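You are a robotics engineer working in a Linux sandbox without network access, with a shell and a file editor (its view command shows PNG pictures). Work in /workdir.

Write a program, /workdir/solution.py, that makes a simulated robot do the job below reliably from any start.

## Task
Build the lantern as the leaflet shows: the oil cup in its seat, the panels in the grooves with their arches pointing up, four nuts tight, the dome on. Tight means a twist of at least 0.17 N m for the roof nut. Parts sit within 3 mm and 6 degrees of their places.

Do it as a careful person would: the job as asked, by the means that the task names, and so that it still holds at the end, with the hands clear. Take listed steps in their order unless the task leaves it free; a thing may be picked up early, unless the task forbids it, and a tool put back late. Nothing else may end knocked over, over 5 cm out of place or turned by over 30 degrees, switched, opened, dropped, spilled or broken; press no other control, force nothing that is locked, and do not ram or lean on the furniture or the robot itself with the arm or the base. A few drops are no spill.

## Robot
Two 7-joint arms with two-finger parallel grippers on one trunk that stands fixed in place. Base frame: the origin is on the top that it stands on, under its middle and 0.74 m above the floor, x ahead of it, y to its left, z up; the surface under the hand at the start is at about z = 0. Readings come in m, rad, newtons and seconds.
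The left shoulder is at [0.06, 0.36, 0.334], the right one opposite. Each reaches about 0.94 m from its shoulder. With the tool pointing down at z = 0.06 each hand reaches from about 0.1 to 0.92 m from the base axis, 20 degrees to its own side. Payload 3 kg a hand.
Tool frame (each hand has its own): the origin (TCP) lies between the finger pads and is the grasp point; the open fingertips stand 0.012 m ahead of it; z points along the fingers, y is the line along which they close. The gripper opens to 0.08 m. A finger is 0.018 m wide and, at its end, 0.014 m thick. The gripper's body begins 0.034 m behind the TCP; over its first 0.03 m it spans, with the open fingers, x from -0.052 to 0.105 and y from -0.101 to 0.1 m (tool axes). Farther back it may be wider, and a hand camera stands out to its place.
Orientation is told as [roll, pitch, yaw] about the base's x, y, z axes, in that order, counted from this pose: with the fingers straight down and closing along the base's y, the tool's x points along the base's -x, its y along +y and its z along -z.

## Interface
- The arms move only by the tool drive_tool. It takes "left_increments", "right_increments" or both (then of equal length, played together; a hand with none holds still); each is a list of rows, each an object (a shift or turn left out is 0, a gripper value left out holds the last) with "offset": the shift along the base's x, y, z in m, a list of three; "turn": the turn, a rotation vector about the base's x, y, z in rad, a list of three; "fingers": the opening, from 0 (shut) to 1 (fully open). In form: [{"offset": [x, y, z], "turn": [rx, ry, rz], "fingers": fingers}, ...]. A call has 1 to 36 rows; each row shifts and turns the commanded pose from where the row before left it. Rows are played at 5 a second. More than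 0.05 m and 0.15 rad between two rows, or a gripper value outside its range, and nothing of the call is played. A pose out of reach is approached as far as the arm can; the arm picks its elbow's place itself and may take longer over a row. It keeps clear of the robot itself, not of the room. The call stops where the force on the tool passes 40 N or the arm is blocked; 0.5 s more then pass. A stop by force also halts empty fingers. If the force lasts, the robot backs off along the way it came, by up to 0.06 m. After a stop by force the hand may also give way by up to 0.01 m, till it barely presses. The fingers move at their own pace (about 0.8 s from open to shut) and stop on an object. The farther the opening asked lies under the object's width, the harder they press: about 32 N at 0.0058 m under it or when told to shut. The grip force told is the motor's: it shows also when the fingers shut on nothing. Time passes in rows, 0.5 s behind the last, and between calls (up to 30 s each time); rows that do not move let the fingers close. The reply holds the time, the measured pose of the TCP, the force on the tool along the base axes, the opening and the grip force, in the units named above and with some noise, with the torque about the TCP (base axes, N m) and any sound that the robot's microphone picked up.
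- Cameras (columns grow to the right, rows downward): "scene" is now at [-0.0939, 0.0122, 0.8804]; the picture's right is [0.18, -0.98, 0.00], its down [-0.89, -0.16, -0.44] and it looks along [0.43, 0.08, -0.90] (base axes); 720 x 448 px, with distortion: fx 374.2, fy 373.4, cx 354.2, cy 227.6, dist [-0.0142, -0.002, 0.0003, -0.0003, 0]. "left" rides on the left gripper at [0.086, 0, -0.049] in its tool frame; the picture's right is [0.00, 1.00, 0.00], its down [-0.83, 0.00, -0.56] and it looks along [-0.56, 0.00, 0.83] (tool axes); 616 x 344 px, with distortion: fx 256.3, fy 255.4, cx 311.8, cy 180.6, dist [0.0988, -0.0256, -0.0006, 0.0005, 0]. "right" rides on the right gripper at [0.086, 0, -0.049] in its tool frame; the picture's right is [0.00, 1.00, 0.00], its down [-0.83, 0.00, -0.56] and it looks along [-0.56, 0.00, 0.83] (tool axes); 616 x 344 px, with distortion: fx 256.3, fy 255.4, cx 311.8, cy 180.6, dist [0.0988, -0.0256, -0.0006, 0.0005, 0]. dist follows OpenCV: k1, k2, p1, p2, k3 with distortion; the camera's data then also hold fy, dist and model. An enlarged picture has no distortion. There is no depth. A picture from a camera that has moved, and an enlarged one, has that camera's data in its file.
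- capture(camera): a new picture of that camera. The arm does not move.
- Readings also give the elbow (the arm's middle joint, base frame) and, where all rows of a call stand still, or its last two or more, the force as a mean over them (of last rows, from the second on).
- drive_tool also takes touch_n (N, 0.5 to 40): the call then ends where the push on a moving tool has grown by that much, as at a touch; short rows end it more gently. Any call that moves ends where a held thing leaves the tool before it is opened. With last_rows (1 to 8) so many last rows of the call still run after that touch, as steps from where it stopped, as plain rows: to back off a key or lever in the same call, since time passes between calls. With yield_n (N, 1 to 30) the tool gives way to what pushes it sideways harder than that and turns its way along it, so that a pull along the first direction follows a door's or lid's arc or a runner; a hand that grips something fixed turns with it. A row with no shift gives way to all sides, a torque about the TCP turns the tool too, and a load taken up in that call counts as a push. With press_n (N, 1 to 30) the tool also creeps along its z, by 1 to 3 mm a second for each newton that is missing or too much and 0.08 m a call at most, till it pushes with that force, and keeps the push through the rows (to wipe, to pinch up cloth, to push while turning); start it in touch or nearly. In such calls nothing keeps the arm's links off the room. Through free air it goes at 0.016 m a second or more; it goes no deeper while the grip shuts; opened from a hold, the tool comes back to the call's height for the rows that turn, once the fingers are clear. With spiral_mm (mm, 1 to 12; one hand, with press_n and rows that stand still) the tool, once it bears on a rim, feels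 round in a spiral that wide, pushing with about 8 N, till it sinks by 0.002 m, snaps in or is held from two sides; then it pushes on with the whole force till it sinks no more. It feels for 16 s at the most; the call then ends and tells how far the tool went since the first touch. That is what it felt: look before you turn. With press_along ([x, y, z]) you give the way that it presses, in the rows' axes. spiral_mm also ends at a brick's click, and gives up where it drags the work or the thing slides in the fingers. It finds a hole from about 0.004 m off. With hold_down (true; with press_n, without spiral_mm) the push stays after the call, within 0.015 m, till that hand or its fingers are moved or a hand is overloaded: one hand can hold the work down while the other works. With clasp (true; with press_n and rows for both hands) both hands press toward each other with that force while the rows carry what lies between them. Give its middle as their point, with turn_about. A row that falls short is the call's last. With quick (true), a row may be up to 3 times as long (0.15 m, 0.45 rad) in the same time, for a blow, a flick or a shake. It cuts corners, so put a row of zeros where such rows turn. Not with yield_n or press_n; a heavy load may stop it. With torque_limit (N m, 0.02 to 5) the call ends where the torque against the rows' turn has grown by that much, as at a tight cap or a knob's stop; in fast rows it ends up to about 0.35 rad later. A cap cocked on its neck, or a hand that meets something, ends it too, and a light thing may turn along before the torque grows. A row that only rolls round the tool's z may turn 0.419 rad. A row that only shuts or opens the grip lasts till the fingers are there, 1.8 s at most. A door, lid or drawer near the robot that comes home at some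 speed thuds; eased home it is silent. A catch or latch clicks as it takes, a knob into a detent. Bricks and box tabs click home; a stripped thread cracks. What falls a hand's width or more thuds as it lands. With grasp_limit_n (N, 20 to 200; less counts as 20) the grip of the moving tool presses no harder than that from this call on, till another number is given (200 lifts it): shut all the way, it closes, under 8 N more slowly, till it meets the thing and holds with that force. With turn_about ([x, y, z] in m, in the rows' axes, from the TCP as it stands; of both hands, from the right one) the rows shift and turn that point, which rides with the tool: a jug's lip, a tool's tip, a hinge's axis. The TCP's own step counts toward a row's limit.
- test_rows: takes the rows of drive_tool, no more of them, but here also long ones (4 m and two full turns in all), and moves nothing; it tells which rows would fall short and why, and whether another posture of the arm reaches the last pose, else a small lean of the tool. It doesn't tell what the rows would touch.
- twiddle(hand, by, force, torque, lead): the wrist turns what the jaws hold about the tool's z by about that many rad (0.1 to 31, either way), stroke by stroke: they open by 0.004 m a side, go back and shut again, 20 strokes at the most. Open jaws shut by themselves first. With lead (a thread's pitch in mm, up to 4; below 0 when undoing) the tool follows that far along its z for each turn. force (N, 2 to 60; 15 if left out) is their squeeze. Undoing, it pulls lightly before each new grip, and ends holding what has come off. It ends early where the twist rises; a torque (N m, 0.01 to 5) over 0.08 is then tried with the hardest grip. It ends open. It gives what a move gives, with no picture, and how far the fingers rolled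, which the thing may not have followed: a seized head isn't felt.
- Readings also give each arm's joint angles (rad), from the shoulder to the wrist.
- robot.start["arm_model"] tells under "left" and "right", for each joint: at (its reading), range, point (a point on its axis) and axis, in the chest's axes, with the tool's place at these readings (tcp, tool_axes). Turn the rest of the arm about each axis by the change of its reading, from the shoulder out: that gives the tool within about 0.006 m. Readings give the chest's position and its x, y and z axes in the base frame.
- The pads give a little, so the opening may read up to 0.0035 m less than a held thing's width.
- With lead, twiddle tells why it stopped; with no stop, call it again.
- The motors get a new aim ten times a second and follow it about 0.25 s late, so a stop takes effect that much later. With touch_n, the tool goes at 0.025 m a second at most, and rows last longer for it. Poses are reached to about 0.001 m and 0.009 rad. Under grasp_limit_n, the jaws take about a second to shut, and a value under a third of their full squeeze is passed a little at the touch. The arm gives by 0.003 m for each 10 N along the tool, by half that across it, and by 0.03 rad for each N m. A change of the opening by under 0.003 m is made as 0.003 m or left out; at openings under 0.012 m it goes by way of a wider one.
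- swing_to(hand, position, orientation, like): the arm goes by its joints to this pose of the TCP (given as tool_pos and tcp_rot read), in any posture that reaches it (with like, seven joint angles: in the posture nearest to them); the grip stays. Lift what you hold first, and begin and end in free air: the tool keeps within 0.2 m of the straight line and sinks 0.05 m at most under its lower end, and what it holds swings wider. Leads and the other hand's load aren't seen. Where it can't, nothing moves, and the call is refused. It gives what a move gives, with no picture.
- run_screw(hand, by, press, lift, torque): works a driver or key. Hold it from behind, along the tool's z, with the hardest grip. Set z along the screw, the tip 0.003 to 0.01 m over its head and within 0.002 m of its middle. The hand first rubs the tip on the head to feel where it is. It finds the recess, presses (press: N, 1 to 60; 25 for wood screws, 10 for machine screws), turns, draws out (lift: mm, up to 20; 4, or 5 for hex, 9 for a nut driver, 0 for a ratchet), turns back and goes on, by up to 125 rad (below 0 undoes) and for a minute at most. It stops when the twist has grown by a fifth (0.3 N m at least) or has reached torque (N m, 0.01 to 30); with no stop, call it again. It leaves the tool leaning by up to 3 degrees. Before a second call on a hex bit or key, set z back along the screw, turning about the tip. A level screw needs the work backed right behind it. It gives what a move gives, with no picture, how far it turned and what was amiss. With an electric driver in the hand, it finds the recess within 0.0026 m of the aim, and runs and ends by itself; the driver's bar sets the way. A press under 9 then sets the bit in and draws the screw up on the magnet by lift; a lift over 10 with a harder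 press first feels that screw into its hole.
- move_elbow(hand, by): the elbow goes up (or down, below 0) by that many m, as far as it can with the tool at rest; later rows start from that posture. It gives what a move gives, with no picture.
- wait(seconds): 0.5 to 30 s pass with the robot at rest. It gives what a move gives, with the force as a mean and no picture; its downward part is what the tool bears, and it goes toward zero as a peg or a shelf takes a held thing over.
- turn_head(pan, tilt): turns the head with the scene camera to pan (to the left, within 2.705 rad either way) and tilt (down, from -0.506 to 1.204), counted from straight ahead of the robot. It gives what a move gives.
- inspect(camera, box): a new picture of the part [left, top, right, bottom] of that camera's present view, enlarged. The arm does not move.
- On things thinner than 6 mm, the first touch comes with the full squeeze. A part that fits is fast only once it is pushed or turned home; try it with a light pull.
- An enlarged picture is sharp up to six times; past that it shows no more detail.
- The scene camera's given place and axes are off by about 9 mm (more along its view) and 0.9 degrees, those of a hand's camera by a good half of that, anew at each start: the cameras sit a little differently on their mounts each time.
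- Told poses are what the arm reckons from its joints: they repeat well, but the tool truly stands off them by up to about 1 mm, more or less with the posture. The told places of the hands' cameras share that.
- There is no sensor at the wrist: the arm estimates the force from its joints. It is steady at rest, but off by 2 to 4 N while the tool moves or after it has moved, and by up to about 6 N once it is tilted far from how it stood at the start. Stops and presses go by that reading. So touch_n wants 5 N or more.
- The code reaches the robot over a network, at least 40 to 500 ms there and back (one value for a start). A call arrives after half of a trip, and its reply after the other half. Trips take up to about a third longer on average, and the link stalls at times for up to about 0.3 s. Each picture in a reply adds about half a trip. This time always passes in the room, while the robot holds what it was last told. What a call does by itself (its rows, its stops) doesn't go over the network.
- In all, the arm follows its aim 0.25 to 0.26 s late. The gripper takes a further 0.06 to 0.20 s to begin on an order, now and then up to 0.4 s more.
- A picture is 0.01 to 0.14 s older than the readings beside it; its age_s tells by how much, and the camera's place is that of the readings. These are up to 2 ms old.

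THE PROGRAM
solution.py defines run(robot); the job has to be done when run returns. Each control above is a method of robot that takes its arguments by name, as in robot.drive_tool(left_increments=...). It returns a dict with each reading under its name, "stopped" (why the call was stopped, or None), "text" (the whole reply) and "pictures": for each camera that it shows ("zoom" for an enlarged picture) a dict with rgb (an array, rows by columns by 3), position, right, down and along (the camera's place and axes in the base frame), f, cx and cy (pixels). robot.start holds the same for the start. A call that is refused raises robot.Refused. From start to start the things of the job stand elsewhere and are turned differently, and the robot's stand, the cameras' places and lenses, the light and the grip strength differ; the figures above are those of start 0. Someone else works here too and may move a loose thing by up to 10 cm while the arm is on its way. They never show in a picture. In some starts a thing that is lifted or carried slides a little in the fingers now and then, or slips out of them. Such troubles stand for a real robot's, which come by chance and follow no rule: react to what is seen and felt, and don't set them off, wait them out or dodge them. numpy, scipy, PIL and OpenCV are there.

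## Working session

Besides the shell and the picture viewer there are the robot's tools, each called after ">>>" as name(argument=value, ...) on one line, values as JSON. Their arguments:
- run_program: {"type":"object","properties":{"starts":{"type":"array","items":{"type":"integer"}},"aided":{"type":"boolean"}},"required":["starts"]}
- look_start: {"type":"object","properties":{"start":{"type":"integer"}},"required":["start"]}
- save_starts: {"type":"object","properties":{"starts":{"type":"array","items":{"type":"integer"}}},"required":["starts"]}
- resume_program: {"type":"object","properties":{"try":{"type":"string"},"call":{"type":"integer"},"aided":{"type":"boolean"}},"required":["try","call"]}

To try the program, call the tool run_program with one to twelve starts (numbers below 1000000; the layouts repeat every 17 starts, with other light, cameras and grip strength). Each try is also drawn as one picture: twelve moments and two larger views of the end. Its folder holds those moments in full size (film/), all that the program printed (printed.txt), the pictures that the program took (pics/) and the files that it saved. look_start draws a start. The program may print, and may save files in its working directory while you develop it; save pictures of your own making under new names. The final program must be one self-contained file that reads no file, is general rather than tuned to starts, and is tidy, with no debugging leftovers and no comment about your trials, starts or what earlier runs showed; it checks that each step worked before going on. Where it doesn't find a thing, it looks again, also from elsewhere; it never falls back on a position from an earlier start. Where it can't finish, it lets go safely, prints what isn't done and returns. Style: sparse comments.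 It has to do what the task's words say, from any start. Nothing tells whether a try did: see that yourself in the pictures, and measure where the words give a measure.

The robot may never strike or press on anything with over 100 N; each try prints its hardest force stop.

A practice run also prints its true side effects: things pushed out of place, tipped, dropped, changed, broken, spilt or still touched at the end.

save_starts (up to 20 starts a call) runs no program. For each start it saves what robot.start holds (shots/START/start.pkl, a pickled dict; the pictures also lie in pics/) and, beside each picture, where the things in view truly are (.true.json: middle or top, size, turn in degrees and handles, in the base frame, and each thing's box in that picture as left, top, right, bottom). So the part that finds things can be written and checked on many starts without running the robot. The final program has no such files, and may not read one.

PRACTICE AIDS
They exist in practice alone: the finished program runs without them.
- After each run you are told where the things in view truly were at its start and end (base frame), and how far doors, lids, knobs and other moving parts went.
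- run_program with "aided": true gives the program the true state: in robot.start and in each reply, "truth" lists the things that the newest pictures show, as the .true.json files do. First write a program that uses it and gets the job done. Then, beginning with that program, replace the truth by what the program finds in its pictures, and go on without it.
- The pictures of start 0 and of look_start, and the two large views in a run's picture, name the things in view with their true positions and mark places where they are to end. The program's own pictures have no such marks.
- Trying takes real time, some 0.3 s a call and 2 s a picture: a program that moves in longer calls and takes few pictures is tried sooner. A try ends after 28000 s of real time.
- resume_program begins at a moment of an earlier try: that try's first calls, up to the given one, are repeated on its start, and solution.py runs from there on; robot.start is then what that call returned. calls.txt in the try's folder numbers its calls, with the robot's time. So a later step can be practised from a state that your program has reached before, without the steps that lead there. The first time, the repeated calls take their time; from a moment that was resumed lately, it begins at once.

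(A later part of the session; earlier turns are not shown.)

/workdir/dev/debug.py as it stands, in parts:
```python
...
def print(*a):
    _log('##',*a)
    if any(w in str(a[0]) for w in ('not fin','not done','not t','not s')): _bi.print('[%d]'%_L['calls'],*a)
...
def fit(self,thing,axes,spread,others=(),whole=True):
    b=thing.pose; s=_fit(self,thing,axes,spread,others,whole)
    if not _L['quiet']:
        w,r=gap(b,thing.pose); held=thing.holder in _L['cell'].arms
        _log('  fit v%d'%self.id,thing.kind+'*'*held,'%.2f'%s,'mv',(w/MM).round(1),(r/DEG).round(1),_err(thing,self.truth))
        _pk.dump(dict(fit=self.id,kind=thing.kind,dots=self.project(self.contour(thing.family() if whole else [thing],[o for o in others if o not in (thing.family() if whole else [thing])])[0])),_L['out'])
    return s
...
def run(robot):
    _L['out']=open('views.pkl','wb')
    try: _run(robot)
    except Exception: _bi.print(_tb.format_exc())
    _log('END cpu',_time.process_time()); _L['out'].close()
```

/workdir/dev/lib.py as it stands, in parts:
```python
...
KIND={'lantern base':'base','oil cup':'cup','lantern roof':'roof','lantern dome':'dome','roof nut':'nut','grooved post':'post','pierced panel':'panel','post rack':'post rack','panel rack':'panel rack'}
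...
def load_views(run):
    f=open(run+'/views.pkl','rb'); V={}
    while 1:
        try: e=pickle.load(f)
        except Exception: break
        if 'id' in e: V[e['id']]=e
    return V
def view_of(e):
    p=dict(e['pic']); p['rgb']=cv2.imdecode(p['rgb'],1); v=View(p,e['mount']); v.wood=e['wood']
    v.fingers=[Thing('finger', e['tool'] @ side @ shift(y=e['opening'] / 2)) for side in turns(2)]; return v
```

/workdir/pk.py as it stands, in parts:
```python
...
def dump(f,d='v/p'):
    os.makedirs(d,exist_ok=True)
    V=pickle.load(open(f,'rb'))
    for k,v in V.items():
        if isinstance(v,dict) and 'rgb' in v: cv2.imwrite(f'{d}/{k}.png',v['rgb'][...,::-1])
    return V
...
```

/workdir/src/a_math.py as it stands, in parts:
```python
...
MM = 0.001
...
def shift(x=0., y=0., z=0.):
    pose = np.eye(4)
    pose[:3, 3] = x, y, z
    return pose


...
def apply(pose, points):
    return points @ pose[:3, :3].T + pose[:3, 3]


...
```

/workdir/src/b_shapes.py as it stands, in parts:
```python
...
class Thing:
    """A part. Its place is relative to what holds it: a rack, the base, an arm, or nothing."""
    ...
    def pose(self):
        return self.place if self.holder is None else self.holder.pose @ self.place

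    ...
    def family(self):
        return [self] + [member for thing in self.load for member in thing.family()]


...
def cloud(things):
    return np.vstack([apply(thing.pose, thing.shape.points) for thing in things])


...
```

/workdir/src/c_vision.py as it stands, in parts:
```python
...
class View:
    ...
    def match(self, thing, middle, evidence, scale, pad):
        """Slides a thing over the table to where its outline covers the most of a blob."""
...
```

View /workdir/v/a.png

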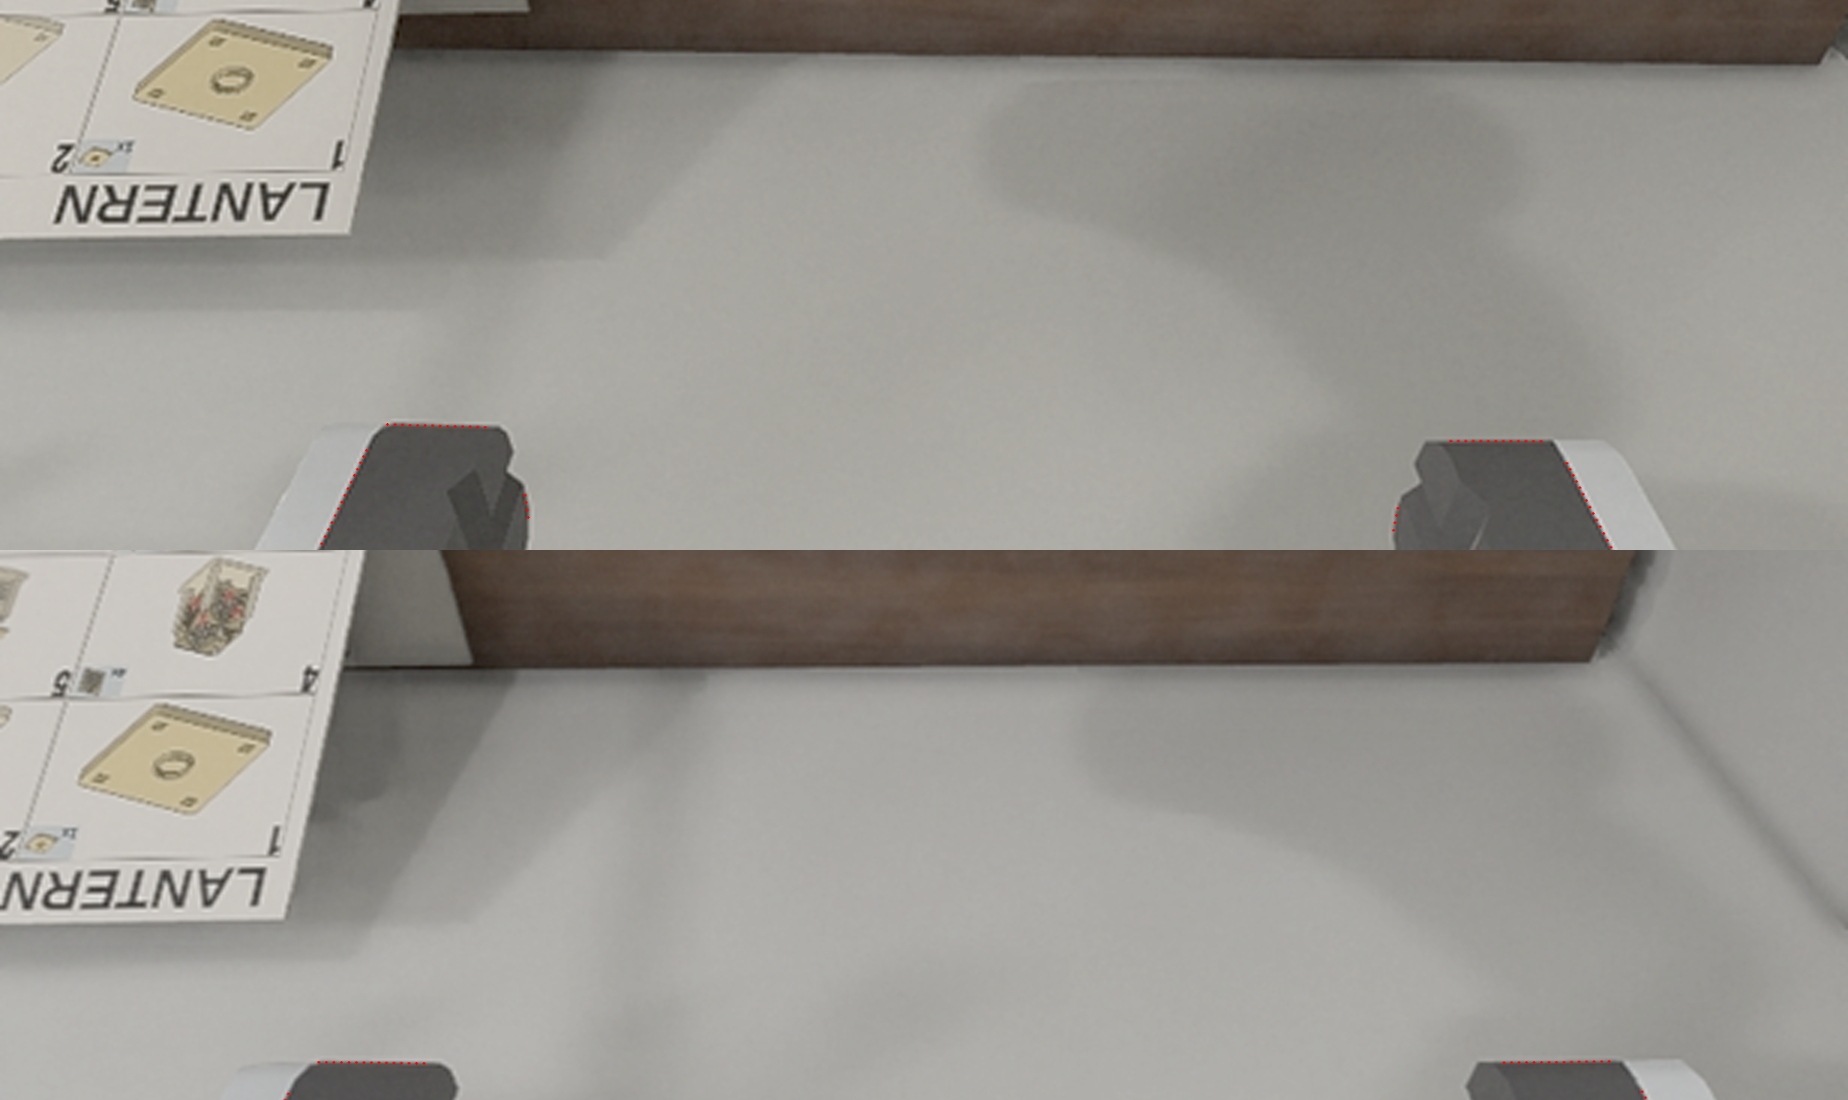

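```bash
cd /workdir && cat > dev/z1.py <<'EOF'
import os; os.environ['OMP_NUM_THREADS']=os.environ['OPENBLAS_NUM_THREADS']='1'
exec(open('/workdir/dev/lib.py').read()); cv2.setNumThreads(1)
import re,multiprocessing as mp
MID={'base':9,'cup':13,'roof':9,'dome':39,'nut':16.7,'post':57.5,'panel':45.5}
def err(t,truth):
    c=apply(t.pose,np.array([0,0,MID[t.kind]*MM])); L=[u for u in truth if KIND.get(u['name'])==t.kind]
    return (c-min(L,key=lambda u:norm(c-u['centre']))['centre'])/MM if L else np.full(3,np.nan)
def scene(e):
    base=[Thing(k,p) for k,p,h in e['state'] if k=='base'][0]; rest=[]; held=None
    for k,p,h in e['state']:
        if h=='base': Thing(k,inv(base.pose)@p,base)
        elif h in('left','right'): held=Thing(k,p)
    return base,held
def one(run):
    V=load_views(run); out=[]; first=False
    for l in open(run+'/log.txt'):
        if '] insert' in l: first=True
        m=re.match(r'\[(\d+) .*## (\w+) left',l)
        if m and first:
            first=False; ids=[i for i in V if i<int(m[1])][-2:]
            if ids[1]-ids[0]!=1: continue
            res=[]
            for z in(0,.003):
                base,_=scene(V[ids[0]]); _,held=scene(V[min(i for i in V if i>ids[1])]); _,h0=scene(V[ids[1]]); known=base.family()+[h0]
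                v=view_of(V[ids[0]]); s1=v.fit(base,shift(*cloud([base]).mean(0)),[.006,.006,z,0,0,.07],known); e1=err(base,V[ids[0]]['truth'])
                v=view_of(V[ids[1]]); s2=v.fit(base,shift(*h0.pose[:2,3],.013),[.002,.002,z/2,0,0,.005],known); e2=err(base,V[ids[1]]['truth'])
                res.append((e1,e2,s1,s2))
            eh=err(h0,V[ids[1]]['truth']); out.append((run[5:],ids[0],m[2],eh,res))
    return out
with mp.Pool(2) as p: R=sum(p.map(one,sys.argv[1:],1),[])
pickle.dump(R,open('/tmp/z1.pkl','wb'))
for r,i,k,eh,res in R:
    if k!='panel': print(r,i,k,'held',eh.round(1),'| fix',(res[0][1]-eh).round(1),'%.2f'%res[0][3],'| free wide',(res[1][0]-eh).round(1),'close',(res[1][1]-eh).round(1),'%.2f'%res[1][3])
EOF
python3 dev/z1.py runs/034_start{6,8,0,14,15} | sed 's/  */ /g' | awk 'NR%1==0' | head -60
```

```text
034_start6 324 cup held [ 2.9 -0.4 -2. ] | fix [2.8 0.5 2. ] 0.44 | free wide [-1. 0. 0.2] close [-1.2 0.1 0.3] 0.83
034_start6 358 post held [ 1.6 0.8 -1.3] | fix [0.9 0.9 1.3] 0.60 | free wide [ 0.1 -0. -0.7] close [-0.5 -0.9 -2.3] 0.62
034_start6 419 post held [ 2.5 1.8 -0.5] | fix [ 0.1 -0.1 0.5] 0.59 | free wide [-0.7 -1. -1.5] close [-1.3 -1.9 -3.2] 0.64
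034_start6 462 post held [-1.6 1.2 0.5] | fix [ 0.9 0.3 -0.5] 0.63 | free wide [ 1.3 -0.1 -1.8] close [ 1.5 0. -1.7] 0.64
034_start6 552 post held [-0.3 0.3 -2.4] | fix [-0.9 1.2 2.4] 0.60 | free wide [0.1 0.5 0.6] close [-0. 0.8 1. ] 0.63
034_start6 588 post held [-1.7 -2.5 0.8] | fix [ 1. 1.3 -0.8] 0.71 | free wide [ 0.5 1.6 -0.6] close [ 0.9 1.2 -0.5] 0.71
034_start6 614 post held [1.6 1. 1. ] | fix [ 0.6 0.6 -1. ] 0.57 | free wide [ 0.6 0.6 -1.5] close [0.8 1.3 1.5] 0.74
034_start6 768 roof held [-1. 0.8 -0.1] | fix [-0. 0.5 0.1] 0.61 | free wide [-0. 0.4 0.6] close [-0.1 0.5 0.7] 0.62
034_start6 829 roof held [-0.3 1. -0.7] | fix [-0.7 0.3 0.7] 0.65 | free wide [-0.8 0.3 1.1] close [-0.9 0.2 1.2] 0.65
034_start6 890 roof held [-1.3 1.1 -0. ] | fix [0.6 0.8 0. ] 0.61 | free wide [1. 1.1 1.2] close [0.5 0.9 1.5] 0.63
034_start6 951 roof held [-0.8 0.6 -0.9] | fix [-0.4 0.6 0.9] 0.60 | free wide [-0.3 0.8 2. ] close [-0.4 0.8 2.2] 0.62
034_start6 1048 roof held [ 0.7 1. -0.4] | fix [0.6 0.5 0.4] 0.53 | free wide [0.6 0.7 1. ] close [0.6 0.4 1.2] 0.52
034_start6 1109 roof held [ 1. 1.2 -0.7] | fix [0.4 0.3 0.7] 0.55 | free wide [0.5 0.3 0.9] close [0.4 0.3 0.9] 0.55
034_start6 1170 roof held [ 0. 1.2 -0.6] | fix [1.3 0.6 0.6] 0.62 | free wide [1.3 0.6 0.6] close [1.4 0.5 0.7] 0.61
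034_start6 1231 roof held [ 0.5 1.2 -0.1] | fix [1.1 0.1 0.1] 0.57 | free wide [1.2 0.3 0.7] close [1.1 0.3 0.6] 0.57
034_start6 1329 roof held [-1.5 -2.1 0.8] | fix [ 0.1 -1.4 -0.8] 0.45 | free wide [-0.2 -0.7 -2.8] close [-0. -0.5 -3. ] 0.47
034_start6 1390 roof held [-1.6 -1.6 -0.3] | fix [-0.3 -1.7 0.3] 0.47 | free wide [-0.6 -1.1 -1.5] close [ 1.2 -1.7 -2.4] 0.48
034_start6 1451 roof held [-1.9 -1.8 0.4] | fix [ 3.7 -0.6 -0.4] 0.50 | free wide [-0.2 -0.6 -2.6] close [ 1.6 -1.7 -3. ] 0.45
034_start6 1512 roof held [-2. -1.9 0.6] | fix [-0.9 -1.7 -0.6] 0.43 | free wide [-3.4 -1.4 -2.7] close [-3.4 -1.5 -2.7] 0.47
034_start8 374 cup held [-0.7 -0.3 -0.5] | fix [ 0.4 -0.4 0.5] 0.84 | free wide [ 0.2 -0.3 -0. ] close [ 0.2 -0.4 -0. ] 0.97
034_start8 397 post held [ 0.6 -0.5 -0.2] | fix [-0.6 0.2 0.2] 0.62 | free wide [-0.3 0.2 -0.1] close [-0.1 -0. 1. ] 0.65
034_start8 420 post held [-0.9 0.1 -0.1] | fix [ 0.5 -0.4 0.1] 0.72 | free wide [ 0.2 -0.1 0. ] close [0.7 0. 0.7] 0.78
034_start8 444 post held [-0.8 1.7 -0.6] | fix [0.6 0.3 0.6] 0.83 | free wide [0.5 0.4 0.6] close [0.6 0.4 1.1] 0.83
034_start8 471 post held [-0.1 0. -0.2] | fix [ 0.4 -0. 0.2] 0.63 | free wide [-0.2 -0.1 -0.3] close [ 0. 0.3 -0.6] 0.65
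034_start0 222 cup held [ 1.9 -1. -0. ] | fix [-0.3 0.7 0. ] 0.45 | free wide [-0.9 0.3 -0.9] close [-1. 0.3 -1. ] 0.80
034_start0 248 post held [ 2.4 -0.2 0.9] | fix [-0.5 0. -0.9] 0.65 | free wide [-1.6 -0.4 -2. ] close [-2.3 -0.8 -3.2] 0.79
034_start0 272 post held [-1.2 -0. -0. ] | fix [-0.4 -0.6 0. ] 0.68 | free wide [-0.1 -0.4 -0.7] close [-0.4 -0.5 -0.1] 0.68
034_start0 296 post held [ 0. -1.4 0.2] | fix [ 0.2 -0.2 -0.2] 0.68 | free wide [-0. -0.1 -0.5] close [ 0.1 0. -0.7] 0.69
034_start0 320 post held [-0.2 -2. -0.8] | fix [0.6 0.4 0.8] 0.64 | free wide [ 0.6 0.5 -0.1] close [ 0. 1. -0.8] 0.75
034_start0 505 roof held [-0.3 0.4 0.8] | fix [-0.6 0. -0.8] 0.72 | free wide [-0.6 -0. -1.7] close [-0.5 -0. -1.7] 0.73
034_start0 559 nut held [-0.6 1.2 -0.5] | fix [ 0.8 -0.7 0.5] 0.48 | free wide [ 0.8 -0.5 0.6] close [ 1.2 -1.1 -0.1] 0.55
034_start0 607 nut held [-1.4 0. 0.8] | fix [ 1.3 1.1 -0.8] 0.62 | free wide [ 1.3 1.2 -1. ] close [ 1.3 1.1 -0.8] 0.62
034_start0 659 nut held [ 0.4 -2.4 0.3] | fix [-0.6 1.1 -0.3] 0.59 | free wide [-0.9 0.3 0.3] close [-0.7 1.4 -0.6] 0.60
034_start0 708 nut held [1.2 0. 0.6] | fix [-0.2 -0.3 -0.6] 0.76 | free wide [-0.3 -0.2 -0.5] close [-0.4 -0.4 -0.8] 0.77
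034_start0 759 dome held [-0.2 1.6 -0.1] | fix [ 0.1 -0.8 0.1] 0.64 | free wide [ 0.2 -0.8 0.5] close [ 0.1 -0.6 0.5] 0.67
034_start14 159 cup held [-0.6 0.4 -1.5] | fix [-0.3 -0.1 1.5] 0.56 | free wide [-0.1 -0.7 0.8] close [-0.2 -0.9 0.7] 0.84
034_start14 186 post held [-0.2 -0. -0.8] | fix [-0.7 -0.5 0.8] 0.88 | free wide [-0.6 -0.5 1.1] close [-0.7 -0.5 0.7] 0.88
034_start14 209 post held [0.6 0.8 0.6] | fix [-0.7 0.1 -0.6] 0.83 | free wide [-0.5 0.2 -0.1] close [-0.9 0.3 0.9] 0.85
034_start14 234 post held [0. 0.6 0.3] | fix [-1. -0.8 -0.3] 0.62 | free wide [-1. -0.8 -1.1] close [-0.4 -0.5 -2.4] 0.68
034_start14 260 post held [-0.5 -1.2 0.4] | fix [ 0.1 0.9 -0.4] 0.61 | free wide [-0.6 0.7 -2.2] close [-0. 1.3 -1.5] 0.63
034_start14 406 roof held [-0.6 -0.5 -0.3] | fix [-0.1 -0.1 0.3] 0.55 | free wide [ 0.1 -0.1 -0.1] close [ 0. -0.1 -0. ] 0.55
034_start14 432 nut held [1.4 1. 0.1] | fix [-0.6 -1.4 -0.1] 0.65 | free wide [ 0. -0.9 0.4] close [-0.7 -1.6 -0.3] 0.65
034_start14 485 nut held [ 0.6 -0.4 0.4] | fix [-1. 1.3 -0.4] 0.55 | free wide [-0.9 0.7 0.2] close [-0.9 0.8 0.1] 0.63
034_start14 572 nut held [-0.9 0.5 -0.7] | fix [0. 1.4 0.7] 0.55 | free wide [-0.3 1.1 1. ] close [0.1 1.5 0.5] 0.56
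034_start14 654 nut held [-1.5 2.6 0.8] | fix [ 1.4 -2.2 -0.8] 0.61 | free wide [ 1.4 -2.3 -1.1] close [ 1.2 -2. -0.6] 0.62
034_start14 705 dome held [-0.7 -0.6 0.7] | fix [-0.4 0.9 -0.7] 0.49 | free wide [-0.7 0.5 0.8] close [-0.6 0.6 0.7] 0.61
034_start15 202 cup held [ 0.9 -2.1 -0.6] | fix [-1.1 1.7 0.6] 0.63 | free wide [-1.3 1.9 0.2] close [-1.3 2.1 0.2] 0.78
034_start15 227 post held [-0.3 -1.1 -0.1] | fix [0.2 1.1 0.1] 0.80 | free wide [0.2 0.9 0.2] close [0.3 1.1 0.5] 0.83
034_start15 251 post held [-0.5 -0.6 -0.8] | fix [-0.6 0.5 0.8] 0.70 | free wide [-0.5 0.6 0.4] close [-0.7 0.9 0.2] 0.73
034_start15 274 post held [ 0.3 -0.5 0.8] | fix [-0.3 0.4 -0.8] 0.67 | free wide [-0.4 1.1 -0.3] close [-1.6 0.3 -2.9] 0.79
034_start15 299 post held [-0.9 -0.8 -0.1] | fix [-0. 0.5 0.1] 0.69 | free wide [-0. 0.9 -0.8] close [-0.1 0.8 -0.6] 0.72
034_start15 429 roof held [ 0.3 -0.6 0. ] | fix [-0.7 0.8 -0. ] 0.70 | free wide [-0.7 0.8 -0.7] close [-0.7 0.8 -0.7] 0.72
034_start15 452 nut held [ 1.3 -0.9 0.6] | fix [-2.2 0.8 -0.6] 0.56 | free wide [-1.5 0.8 0.1] close [-1.8 0.8 -0.2] 0.59
034_start15 503 nut held [-1.6 -0.2 0.8] | fix [-0.2 -0.2 -0.8] 0.42 | free wide [ 0.2 0.4 -0.2] close [-0.1 0.3 -0.6] 0.41
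034_start15 555 nut held [-0.2 -0.8 -0.8] | fix [0.1 0.3 0.8] 0.58 | free wide [-0.3 -0.4 1.4] close [0. 0.2 0.9] 0.58
034_start15 604 nut held [ 1.2 -0.2 1.2] | fix [-2.5 -0.4 -1.2] 0.60 | free wide [-1.9 -0.2 -0.7] close [-1.9 -0.3 -0.6] 0.65
034_start15 653 dome held [-0. 0.3 -0.1] | fix [-0.5 -0.5 0.1] 0.62 | free wide [-0.4 -0.2 0.6] close [-0.3 -0.3 0.7] 0.70
```

```bash
cd /workdir; wc -l src/*; cat src/a_math.py src/b_shapes.py
```

```text
    70 src/a_math.py
   210 src/b_shapes.py
   379 src/c_vision.py
   302 src/d_arm.py
   157 src/e_cell.py
   369 src/f_job.py
   427 src/g_job.py
  1914 total
"""Builds the lantern: oil cup, posts, panels, roof, nuts, dome.

Poses are 4 x 4 matrices in the base frame. Parts are found and measured by fitting their
shapes to the hand cameras' pictures; arm, grasp and posture are chosen with a collision model.
"""
from collections import namedtuple
from itertools import product

import cv2
import numpy as np
from numpy.linalg import inv, norm
from scipy.ndimage import map_coordinates
from scipy.sparse.csgraph import dijkstra
from scipy.spatial import ConvexHull
from scipy.spatial.distance import cdist
from scipy.spatial.transform import Rotation

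MM = 0.001
DEG = np.pi / 180
SAME = np.eye(4)
FINGERS_DOWN = np.diag([-1., 1., -1., 1.])
RANDOM = np.random.default_rng(0)


class Trouble(Exception):
    """A step did not go as it should."""


def shift(x=0., y=0., z=0.):
    pose = np.eye(4)
    pose[:3, 3] = x, y, z
    return pose


def spin(x=0., y=0., z=0.):
    pose = np.eye(4)
    pose[:3, :3] = Rotation.from_rotvec([x, y, z]).as_matrix()
    return pose


def frame(position, axes):
    pose = shift(*position)
    pose[:3, :3] = Rotation.from_matrix(np.transpose(axes)).as_matrix()
    return pose


def apply(pose, points):
    return points @ pose[:3, :3].T + pose[:3, 3]


def unit(vectors):
    return vectors / np.maximum(norm(vectors, axis=-1, keepdims=True), 1e-12)


def gap(start, goal):
    """Shift and rotation vector that lead from one pose to another."""
    turn = goal[..., :3, :3] @ np.swapaxes(start[..., :3, :3], -1, -2)
    return goal[..., :3, 3] - start[..., :3, 3], Rotation.from_matrix(turn).as_rotvec()


def heading(vector):
    return np.arctan2(vector[1], vector[0])


def tilt_of(tools):
    return np.arccos(np.clip(-tools[..., 2, 2], -1, 1))


def turns(count):
    return [spin(z=2 * np.pi * k / count) for k in range(count)]


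# ---------------------------------------------------------------- shapes (given in mm)

def circle(count=24):
    angle = np.arange(count) * 2 * np.pi / count
    return np.c_[np.cos(angle), np.sin(angle)] * 2 / (1 + np.cos(np.pi / count))


def oblong(x=1., y=1., corner=0.):
    """Outline with these half widths and rounded corners."""
    steps = np.linspace(0, np.pi / 2, 5) if corner else np.zeros(1)
    signs = (1, 1), (-1, 1), (-1, -1), (1, -1)
    return np.array([(sx * (x - corner) + corner * np.cos(a), sy * (y - corner) + corner * np.sin(a))
                     for k, (sx, sy) in enumerate(signs) for a in steps + k * np.pi / 2])


def slab(outline, low, high, place=SAME):
    return outline, [(0, low), (1, low), (1, high), (0, high)], place


def pit(outline, size, top, depth, x, y):
    return outline, [(1.2 * size, top), (size, top), (size, top - depth)], shift(x * MM, y * MM)


class Shape:
    """Edges and convex pieces of lofts: outlines scaled along a profile of (scale, z)."""

    def __init__(self, *lofts, bulk=()):
        edges, self.pieces = [], []
        for outline, profile, place in lofts:
            rings = apply(place, MM * np.array([np.c_[outline * s, [z] * len(outline)] for s, z in profile]))
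            ahead = np.roll(rings, -1, 1)
            faces = unit(np.cross((ahead - rings)[1:] + (ahead - rings)[:-1], np.diff(rings, axis=0)))
            edges.append(np.stack([rings[1:-1], ahead[1:-1], faces[:-1], faces[1:]], 2))
            edges.append(np.stack([rings[:-1], rings[1:], faces, np.roll(faces, 1, 1)], 2))
            self.pieces += [np.vstack(rings[k:k + 2]) for k in range(len(profile) - 1)
                            if profile[k + 1][1] > profile[k][1]]
        self.edges = np.vstack([part.reshape(-1, 4, 3) for part in edges])
        self.sharp = np.sum(self.edges[:, 2] * self.edges[:, 3], 1) < np.cos(33 * DEG)
        self.planes = [np.unique(ConvexHull(piece).equations.round(6), axis=0) for piece in self.pieces]
        self.points = np.vstack(self.pieces)
        # Rounded boxes for collision checks: half widths, corner radius, bottom, top.
        self.bulk = MM * np.array(bulk, float).reshape(-1, 5)


CORNERS = [(-41, -41), (41, -41), (41, 41), (-41, 41)]
GROOVED = np.array([(-7, -7), (7, -7), (7, -1.8), (3.3, -1.8), (3.3, 1.8), (7, 1.8), (7, 7), (1.8, 7),
                    (1.8, 3.3), (-1.8, 3.3), (-1.8, 7), (-7, 7)])
PANE = np.array([(-35, 0), (35, 0), (37, 4), (37, 91), (-37, 91), (-37, 4)])
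DIAMOND = np.array([(4, 0), (0, 4), (-4, 0), (0, -4)])
FOOT = oblong(), [(0, 0), (2.85, 0), (4.35, 1.5), (4.35, 11)], SAME
STUD = circle(16), [(3, 103), (3, 114), (2, 115), (0, 115)], SAME
SHAPES = {
    'base': Shape(slab(oblong(55, 55, 6.4), 2.5, 13),
                  (circle(), [(14.7, 13), (14.7, 18), (12.4, 18), (12.4, 13)], SAME),
                  *[pit(oblong(), 4.75, 13, 10, *corner) for corner in CORNERS],
                  bulk=[(55, 55, 7, 0, 13), (15, 15, 15, 0, 18)]),
    'cup': Shape((circle(), [(0, 0), (8.5, 0), (10.9, 1.6), (10.9, 7.2), (18.7, 13.9), (20, 26.4), (17.7, 26.4),
                             (17, 15)], SAME), bulk=[(20, 20, 20, 0, 30)]),
    'post': Shape(FOOT, slab(GROOVED, 11, 103), STUD, bulk=[(7, 7, 0, 0, 103), (3, 3, 3, 0, 115)]),
    'post ends': Shape(FOOT, STUD),
    'piercings': Shape(*[(DIAMOND, [(1.2, 1.2), (1, 1.2), (1, -1.2), (1.2, -1.2)],
                          shift(6.06 * MM * column, 0, (80 - 8.37 * row) * MM) @ spin(x=90 * DEG))
                         for row in range(6, 9) for column in (-4, -3, -2, 2, 3, 4) if (row + column) % 2 == 0],
                       slab(PANE, -1.2, 1.2, spin(x=90 * DEG))),
    'panel': Shape(slab(PANE, -1.2, 1.2, spin(x=90 * DEG)), bulk=[(37, 2, 0, 0, 91)]),
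    'roof': Shape(slab(oblong(55, 55, 6.4), 0, 3.2),
                  (circle(32), [(33, 3.2), (27, 9.2), (27, 17.7), (24.8, 17.7), (24.8, 9)], SAME),
                  *[pit(circle(12), 3.85, 3.2, 3, *corner) for corner in CORNERS],
                  bulk=[(55, 55, 7, 0, 3), (27, 27, 27, 0, 18)]),
    'nut': Shape((circle(), [(0, 0), (8.6, 0), (8.6, 3), (12.3, 5), (12.2, 17), (4.7, 25), (4.7, 28),
                             (0.5, 34), (0, 34)], SAME), bulk=[(12.5, 12.5, 12.5, 0, 33.5)]),
    'dome': Shape((circle(), [(0, 0), (23, 0), (23, 7), (27.3, 7), (27.3, 9), (25, 10.5), (27.9, 18), (28.6, 23),
                              (27.6, 28.5), (20.8, 40), (17.4, 44), (5, 52.5), (5, 54), (7.5, 57), (7.5, 66), (2, 70),
                              (0.6, 78), (0, 78)], SAME),
                  bulk=[(28.5, 28.5, 28.5, 0, 45), (8, 8, 8, 0, 78)]),
    'post rack': Shape(slab(oblong(100, 25), 0, 17), bulk=[(100, 25, 0, 0, 17)]),
    'panel rack': Shape(slab(oblong(50, 75), 0, 22), bulk=[(50, 75, 0, 0, 22)]),
    'leaflet': Shape(slab(np.array([(0, 0), (193, 0), (96.5, 265)]), 0, 420, spin(x=90 * DEG))),
    'finger': Shape(slab(oblong(9.5, 7.5), -8, 12, shift(y=7 * MM)), slab(oblong(11, 11), -36, -8, shift(y=17 * MM))),
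}
RACKED = {'post rack': ('post', [shift(x * MM, 0, 6 * MM) for x in (-78, -26, 26, 78)]),
          'panel rack': ('panel', [shift(0, y * MM, 6 * MM) for y in (-60, -20, 20, 60)])}
# Where the parts belong in the base's frame.
PLACES = {'cup': [shift(z=13 * MM) @ yaw for yaw in turns(24)],
          'post': [side @ shift(-41 * MM, -41 * MM, 2 * MM) for side in turns(4)],
          'panel': [side @ shift(0, -41 * MM, 13 * MM) @ flip for side in turns(4) for flip in turns(2)],
          'roof': [shift(z=105 * MM) @ yaw for yaw in turns(4)],
          'nut': [side @ shift(-41 * MM, -41 * MM, 108 * MM) @ yaw for side in turns(4) for yaw in turns(24)],
          'dome': [shift(z=116 * MM) @ yaw for yaw in turns(24)]}
GROOVE_TOPS = MM * np.array([(5, 0, 103), (0, 5, 103)])
LANTERN = 0.055, 0.055, 0, 0, 0.145
ROUND = 'cup', 'nut', 'dome'


def grounded(kind, pose):
    """The same attitude of a part, standing on the table over the origin."""
    points = apply(pose, SHAPES[kind].points)
    return shift(*-(points.min(0) + points.max(0))[:2] / 2, -points[:, 2].min()) @ pose


# The attitudes that a part can rest in on the table; the first is the one it is laid down in.
RESTS = {kind: [grounded(kind, spin(y=tilt * DEG) @ spin(z=(kind == 'panel') * np.pi / 2)) for tilt in tilts]
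         for kind, tilts in (('cup', (84, 0, 180)), ('post', (90, 0)), ('panel', (90,)), ('roof', (0, 180, 160)),
                             ('nut', (93, 0, 123)), ('dome', (100, 0)))}
LYING = {kind: rests[0] for kind, rests in RESTS.items() if kind != 'roof'}
# The turns about its axis after which a part is taken for the same.
SPINS = {'post': turns(4), 'panel': turns(2), 'roof': turns(4), **dict.fromkeys(ROUND, turns(24))}
# What tells a part's head from its foot, and the turns that leave the rest of it much the same.
MARKS = {'post': ('post ends', [shift(z=0.057) @ spin(y=angle) @ shift(z=-0.057) for angle in (0, np.pi)]),
         'panel': ('piercings', [shift(z=0.0455) @ spin(y=angle) @ shift(z=-0.0455) for angle in (0, np.pi)])}
# Edges of a pad of the open hand in the tool frame; they tell how the camera sits on its mount.
PAD_EDGES = MM * np.array([
    (7.8, 49.5, 11.6, 7.5, 41.1, 11.7), (9.8, 49.1, 8, 9.7, 49.2, -3),
    (9.2, 47.6, -5.5, -1.8, 47.7, -5.5), (-2.5, 40, 12.8, -6.3, 39.9, 11.7),
    (-7.5, 39.9, 9.6, -8.1, 40, 6.2), (-7.7, 39.8, 0.6, -7.7, 39.9, -4.4),
    (-7.6, 47.5, -5.1, -7.5, 42, -5)]).reshape(-1, 2, 3)


class Thing:
    """A part. Its place is relative to what holds it: a rack, the base, an arm, or nothing."""

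    def __init__(self, kind, place=SAME, holder=None):
        self.kind, self.shape, self.load, self.holder = kind, SHAPES[kind], [], None
        self.attach(holder, place)
        if kind in RACKED:
            content, slots = RACKED[kind]
            for slot in slots:
                Thing(content, slot, self)

    @property
    def pose(self):
        return self.place if self.holder is None else self.holder.pose @ self.place

    def attach(self, holder, place):
        if self.holder is not None:
            self.holder.load.remove(self)
        if holder is not None:
            holder.load.append(self)
        self.holder, self.place = holder, place

    def move(self, pose):
        self.place = pose if self.holder is None else inv(self.holder.pose) @ pose

    def boxes(self):
        return [(self.pose, box) for box in self.shape.bulk]

    def family(self):
        return [self] + [member for thing in self.load for member in thing.family()]


def upright(thing):
    return thing.pose[2, 2] > 0.95


def lying(thing, rest):
    """The pose of a part, turned about its axis till it lies as a rest pose does."""
    pose, up = thing.pose, rest[2, :3]
    spins = [spin(z=heading(pose[2]) - heading(up))] if thing.kind in ROUND else SPINS[thing.kind]
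    return max((pose @ turn for turn in spins), key=lambda pose: pose[2, :3] @ up)


def levelled(pose, rest):
    """The rest pose on the table under a pose that is nearly in it."""
    spot = pose @ inv(rest)
    return shift(*spot[:2, 3]) @ spin(z=heading(spot[:3, 0])) @ rest


def resting(thing):
    """The rest pose on the table that a part is nearly in, if any."""
    for rest in RESTS[thing.kind]:
        pose = lying(thing, rest) if abs(rest[2, 2]) < 0.99 else thing.pose
        way, turn = gap(pose, levelled(pose, rest))
        if norm(way) < 0.004 and norm(turn) < 0.12:
            return levelled(pose, rest)


def vacant(places, holder, thing):
    """Those of a holder's places that no other thing of this kind takes."""
    others = [other for other in holder.load if other.kind == thing.kind and other is not thing]
    return [place for place in places if all(norm((place - other.place)[:2, 3]) > 0.02 for other in others)]


def cloud(things):
    return np.vstack([apply(thing.pose, thing.shape.points) for thing in things])


def box_gaps(points, pose, box):
    """How far points lie beside and over or under a rounded box."""
    x, y, corner, low, high = box
    a, b, c = (pose[:3, :3].T @ (points - pose[:3, 3]).reshape(-1, 3).T).reshape(3, *points.shape[:-1])
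    side = np.hypot(np.maximum(abs(a) - (x - corner), 0), np.maximum(abs(b) - (y - corner), 0)) - corner
    return np.maximum(side, 0), np.maximum(np.maximum(low - c, c - high), 0)


def distance(points, boxes):
    nearest = np.full(points.shape[:-1], np.inf)
    for pose, box in boxes:
        nearest = np.minimum(nearest, np.hypot(*box_gaps(points, pose, box)))
    return nearest


def height(points, boxes):
    """Height of the table, or of the upright boxes, at these places."""
    tops = np.zeros(points.shape[:-1])
    for pose, box in boxes:
        if pose[2, 2] > 0.95:
            tops = np.maximum(tops, (box_gaps(points, pose, box)[0] == 0) * (pose[2, 3] + box[4]))
    return tops
```

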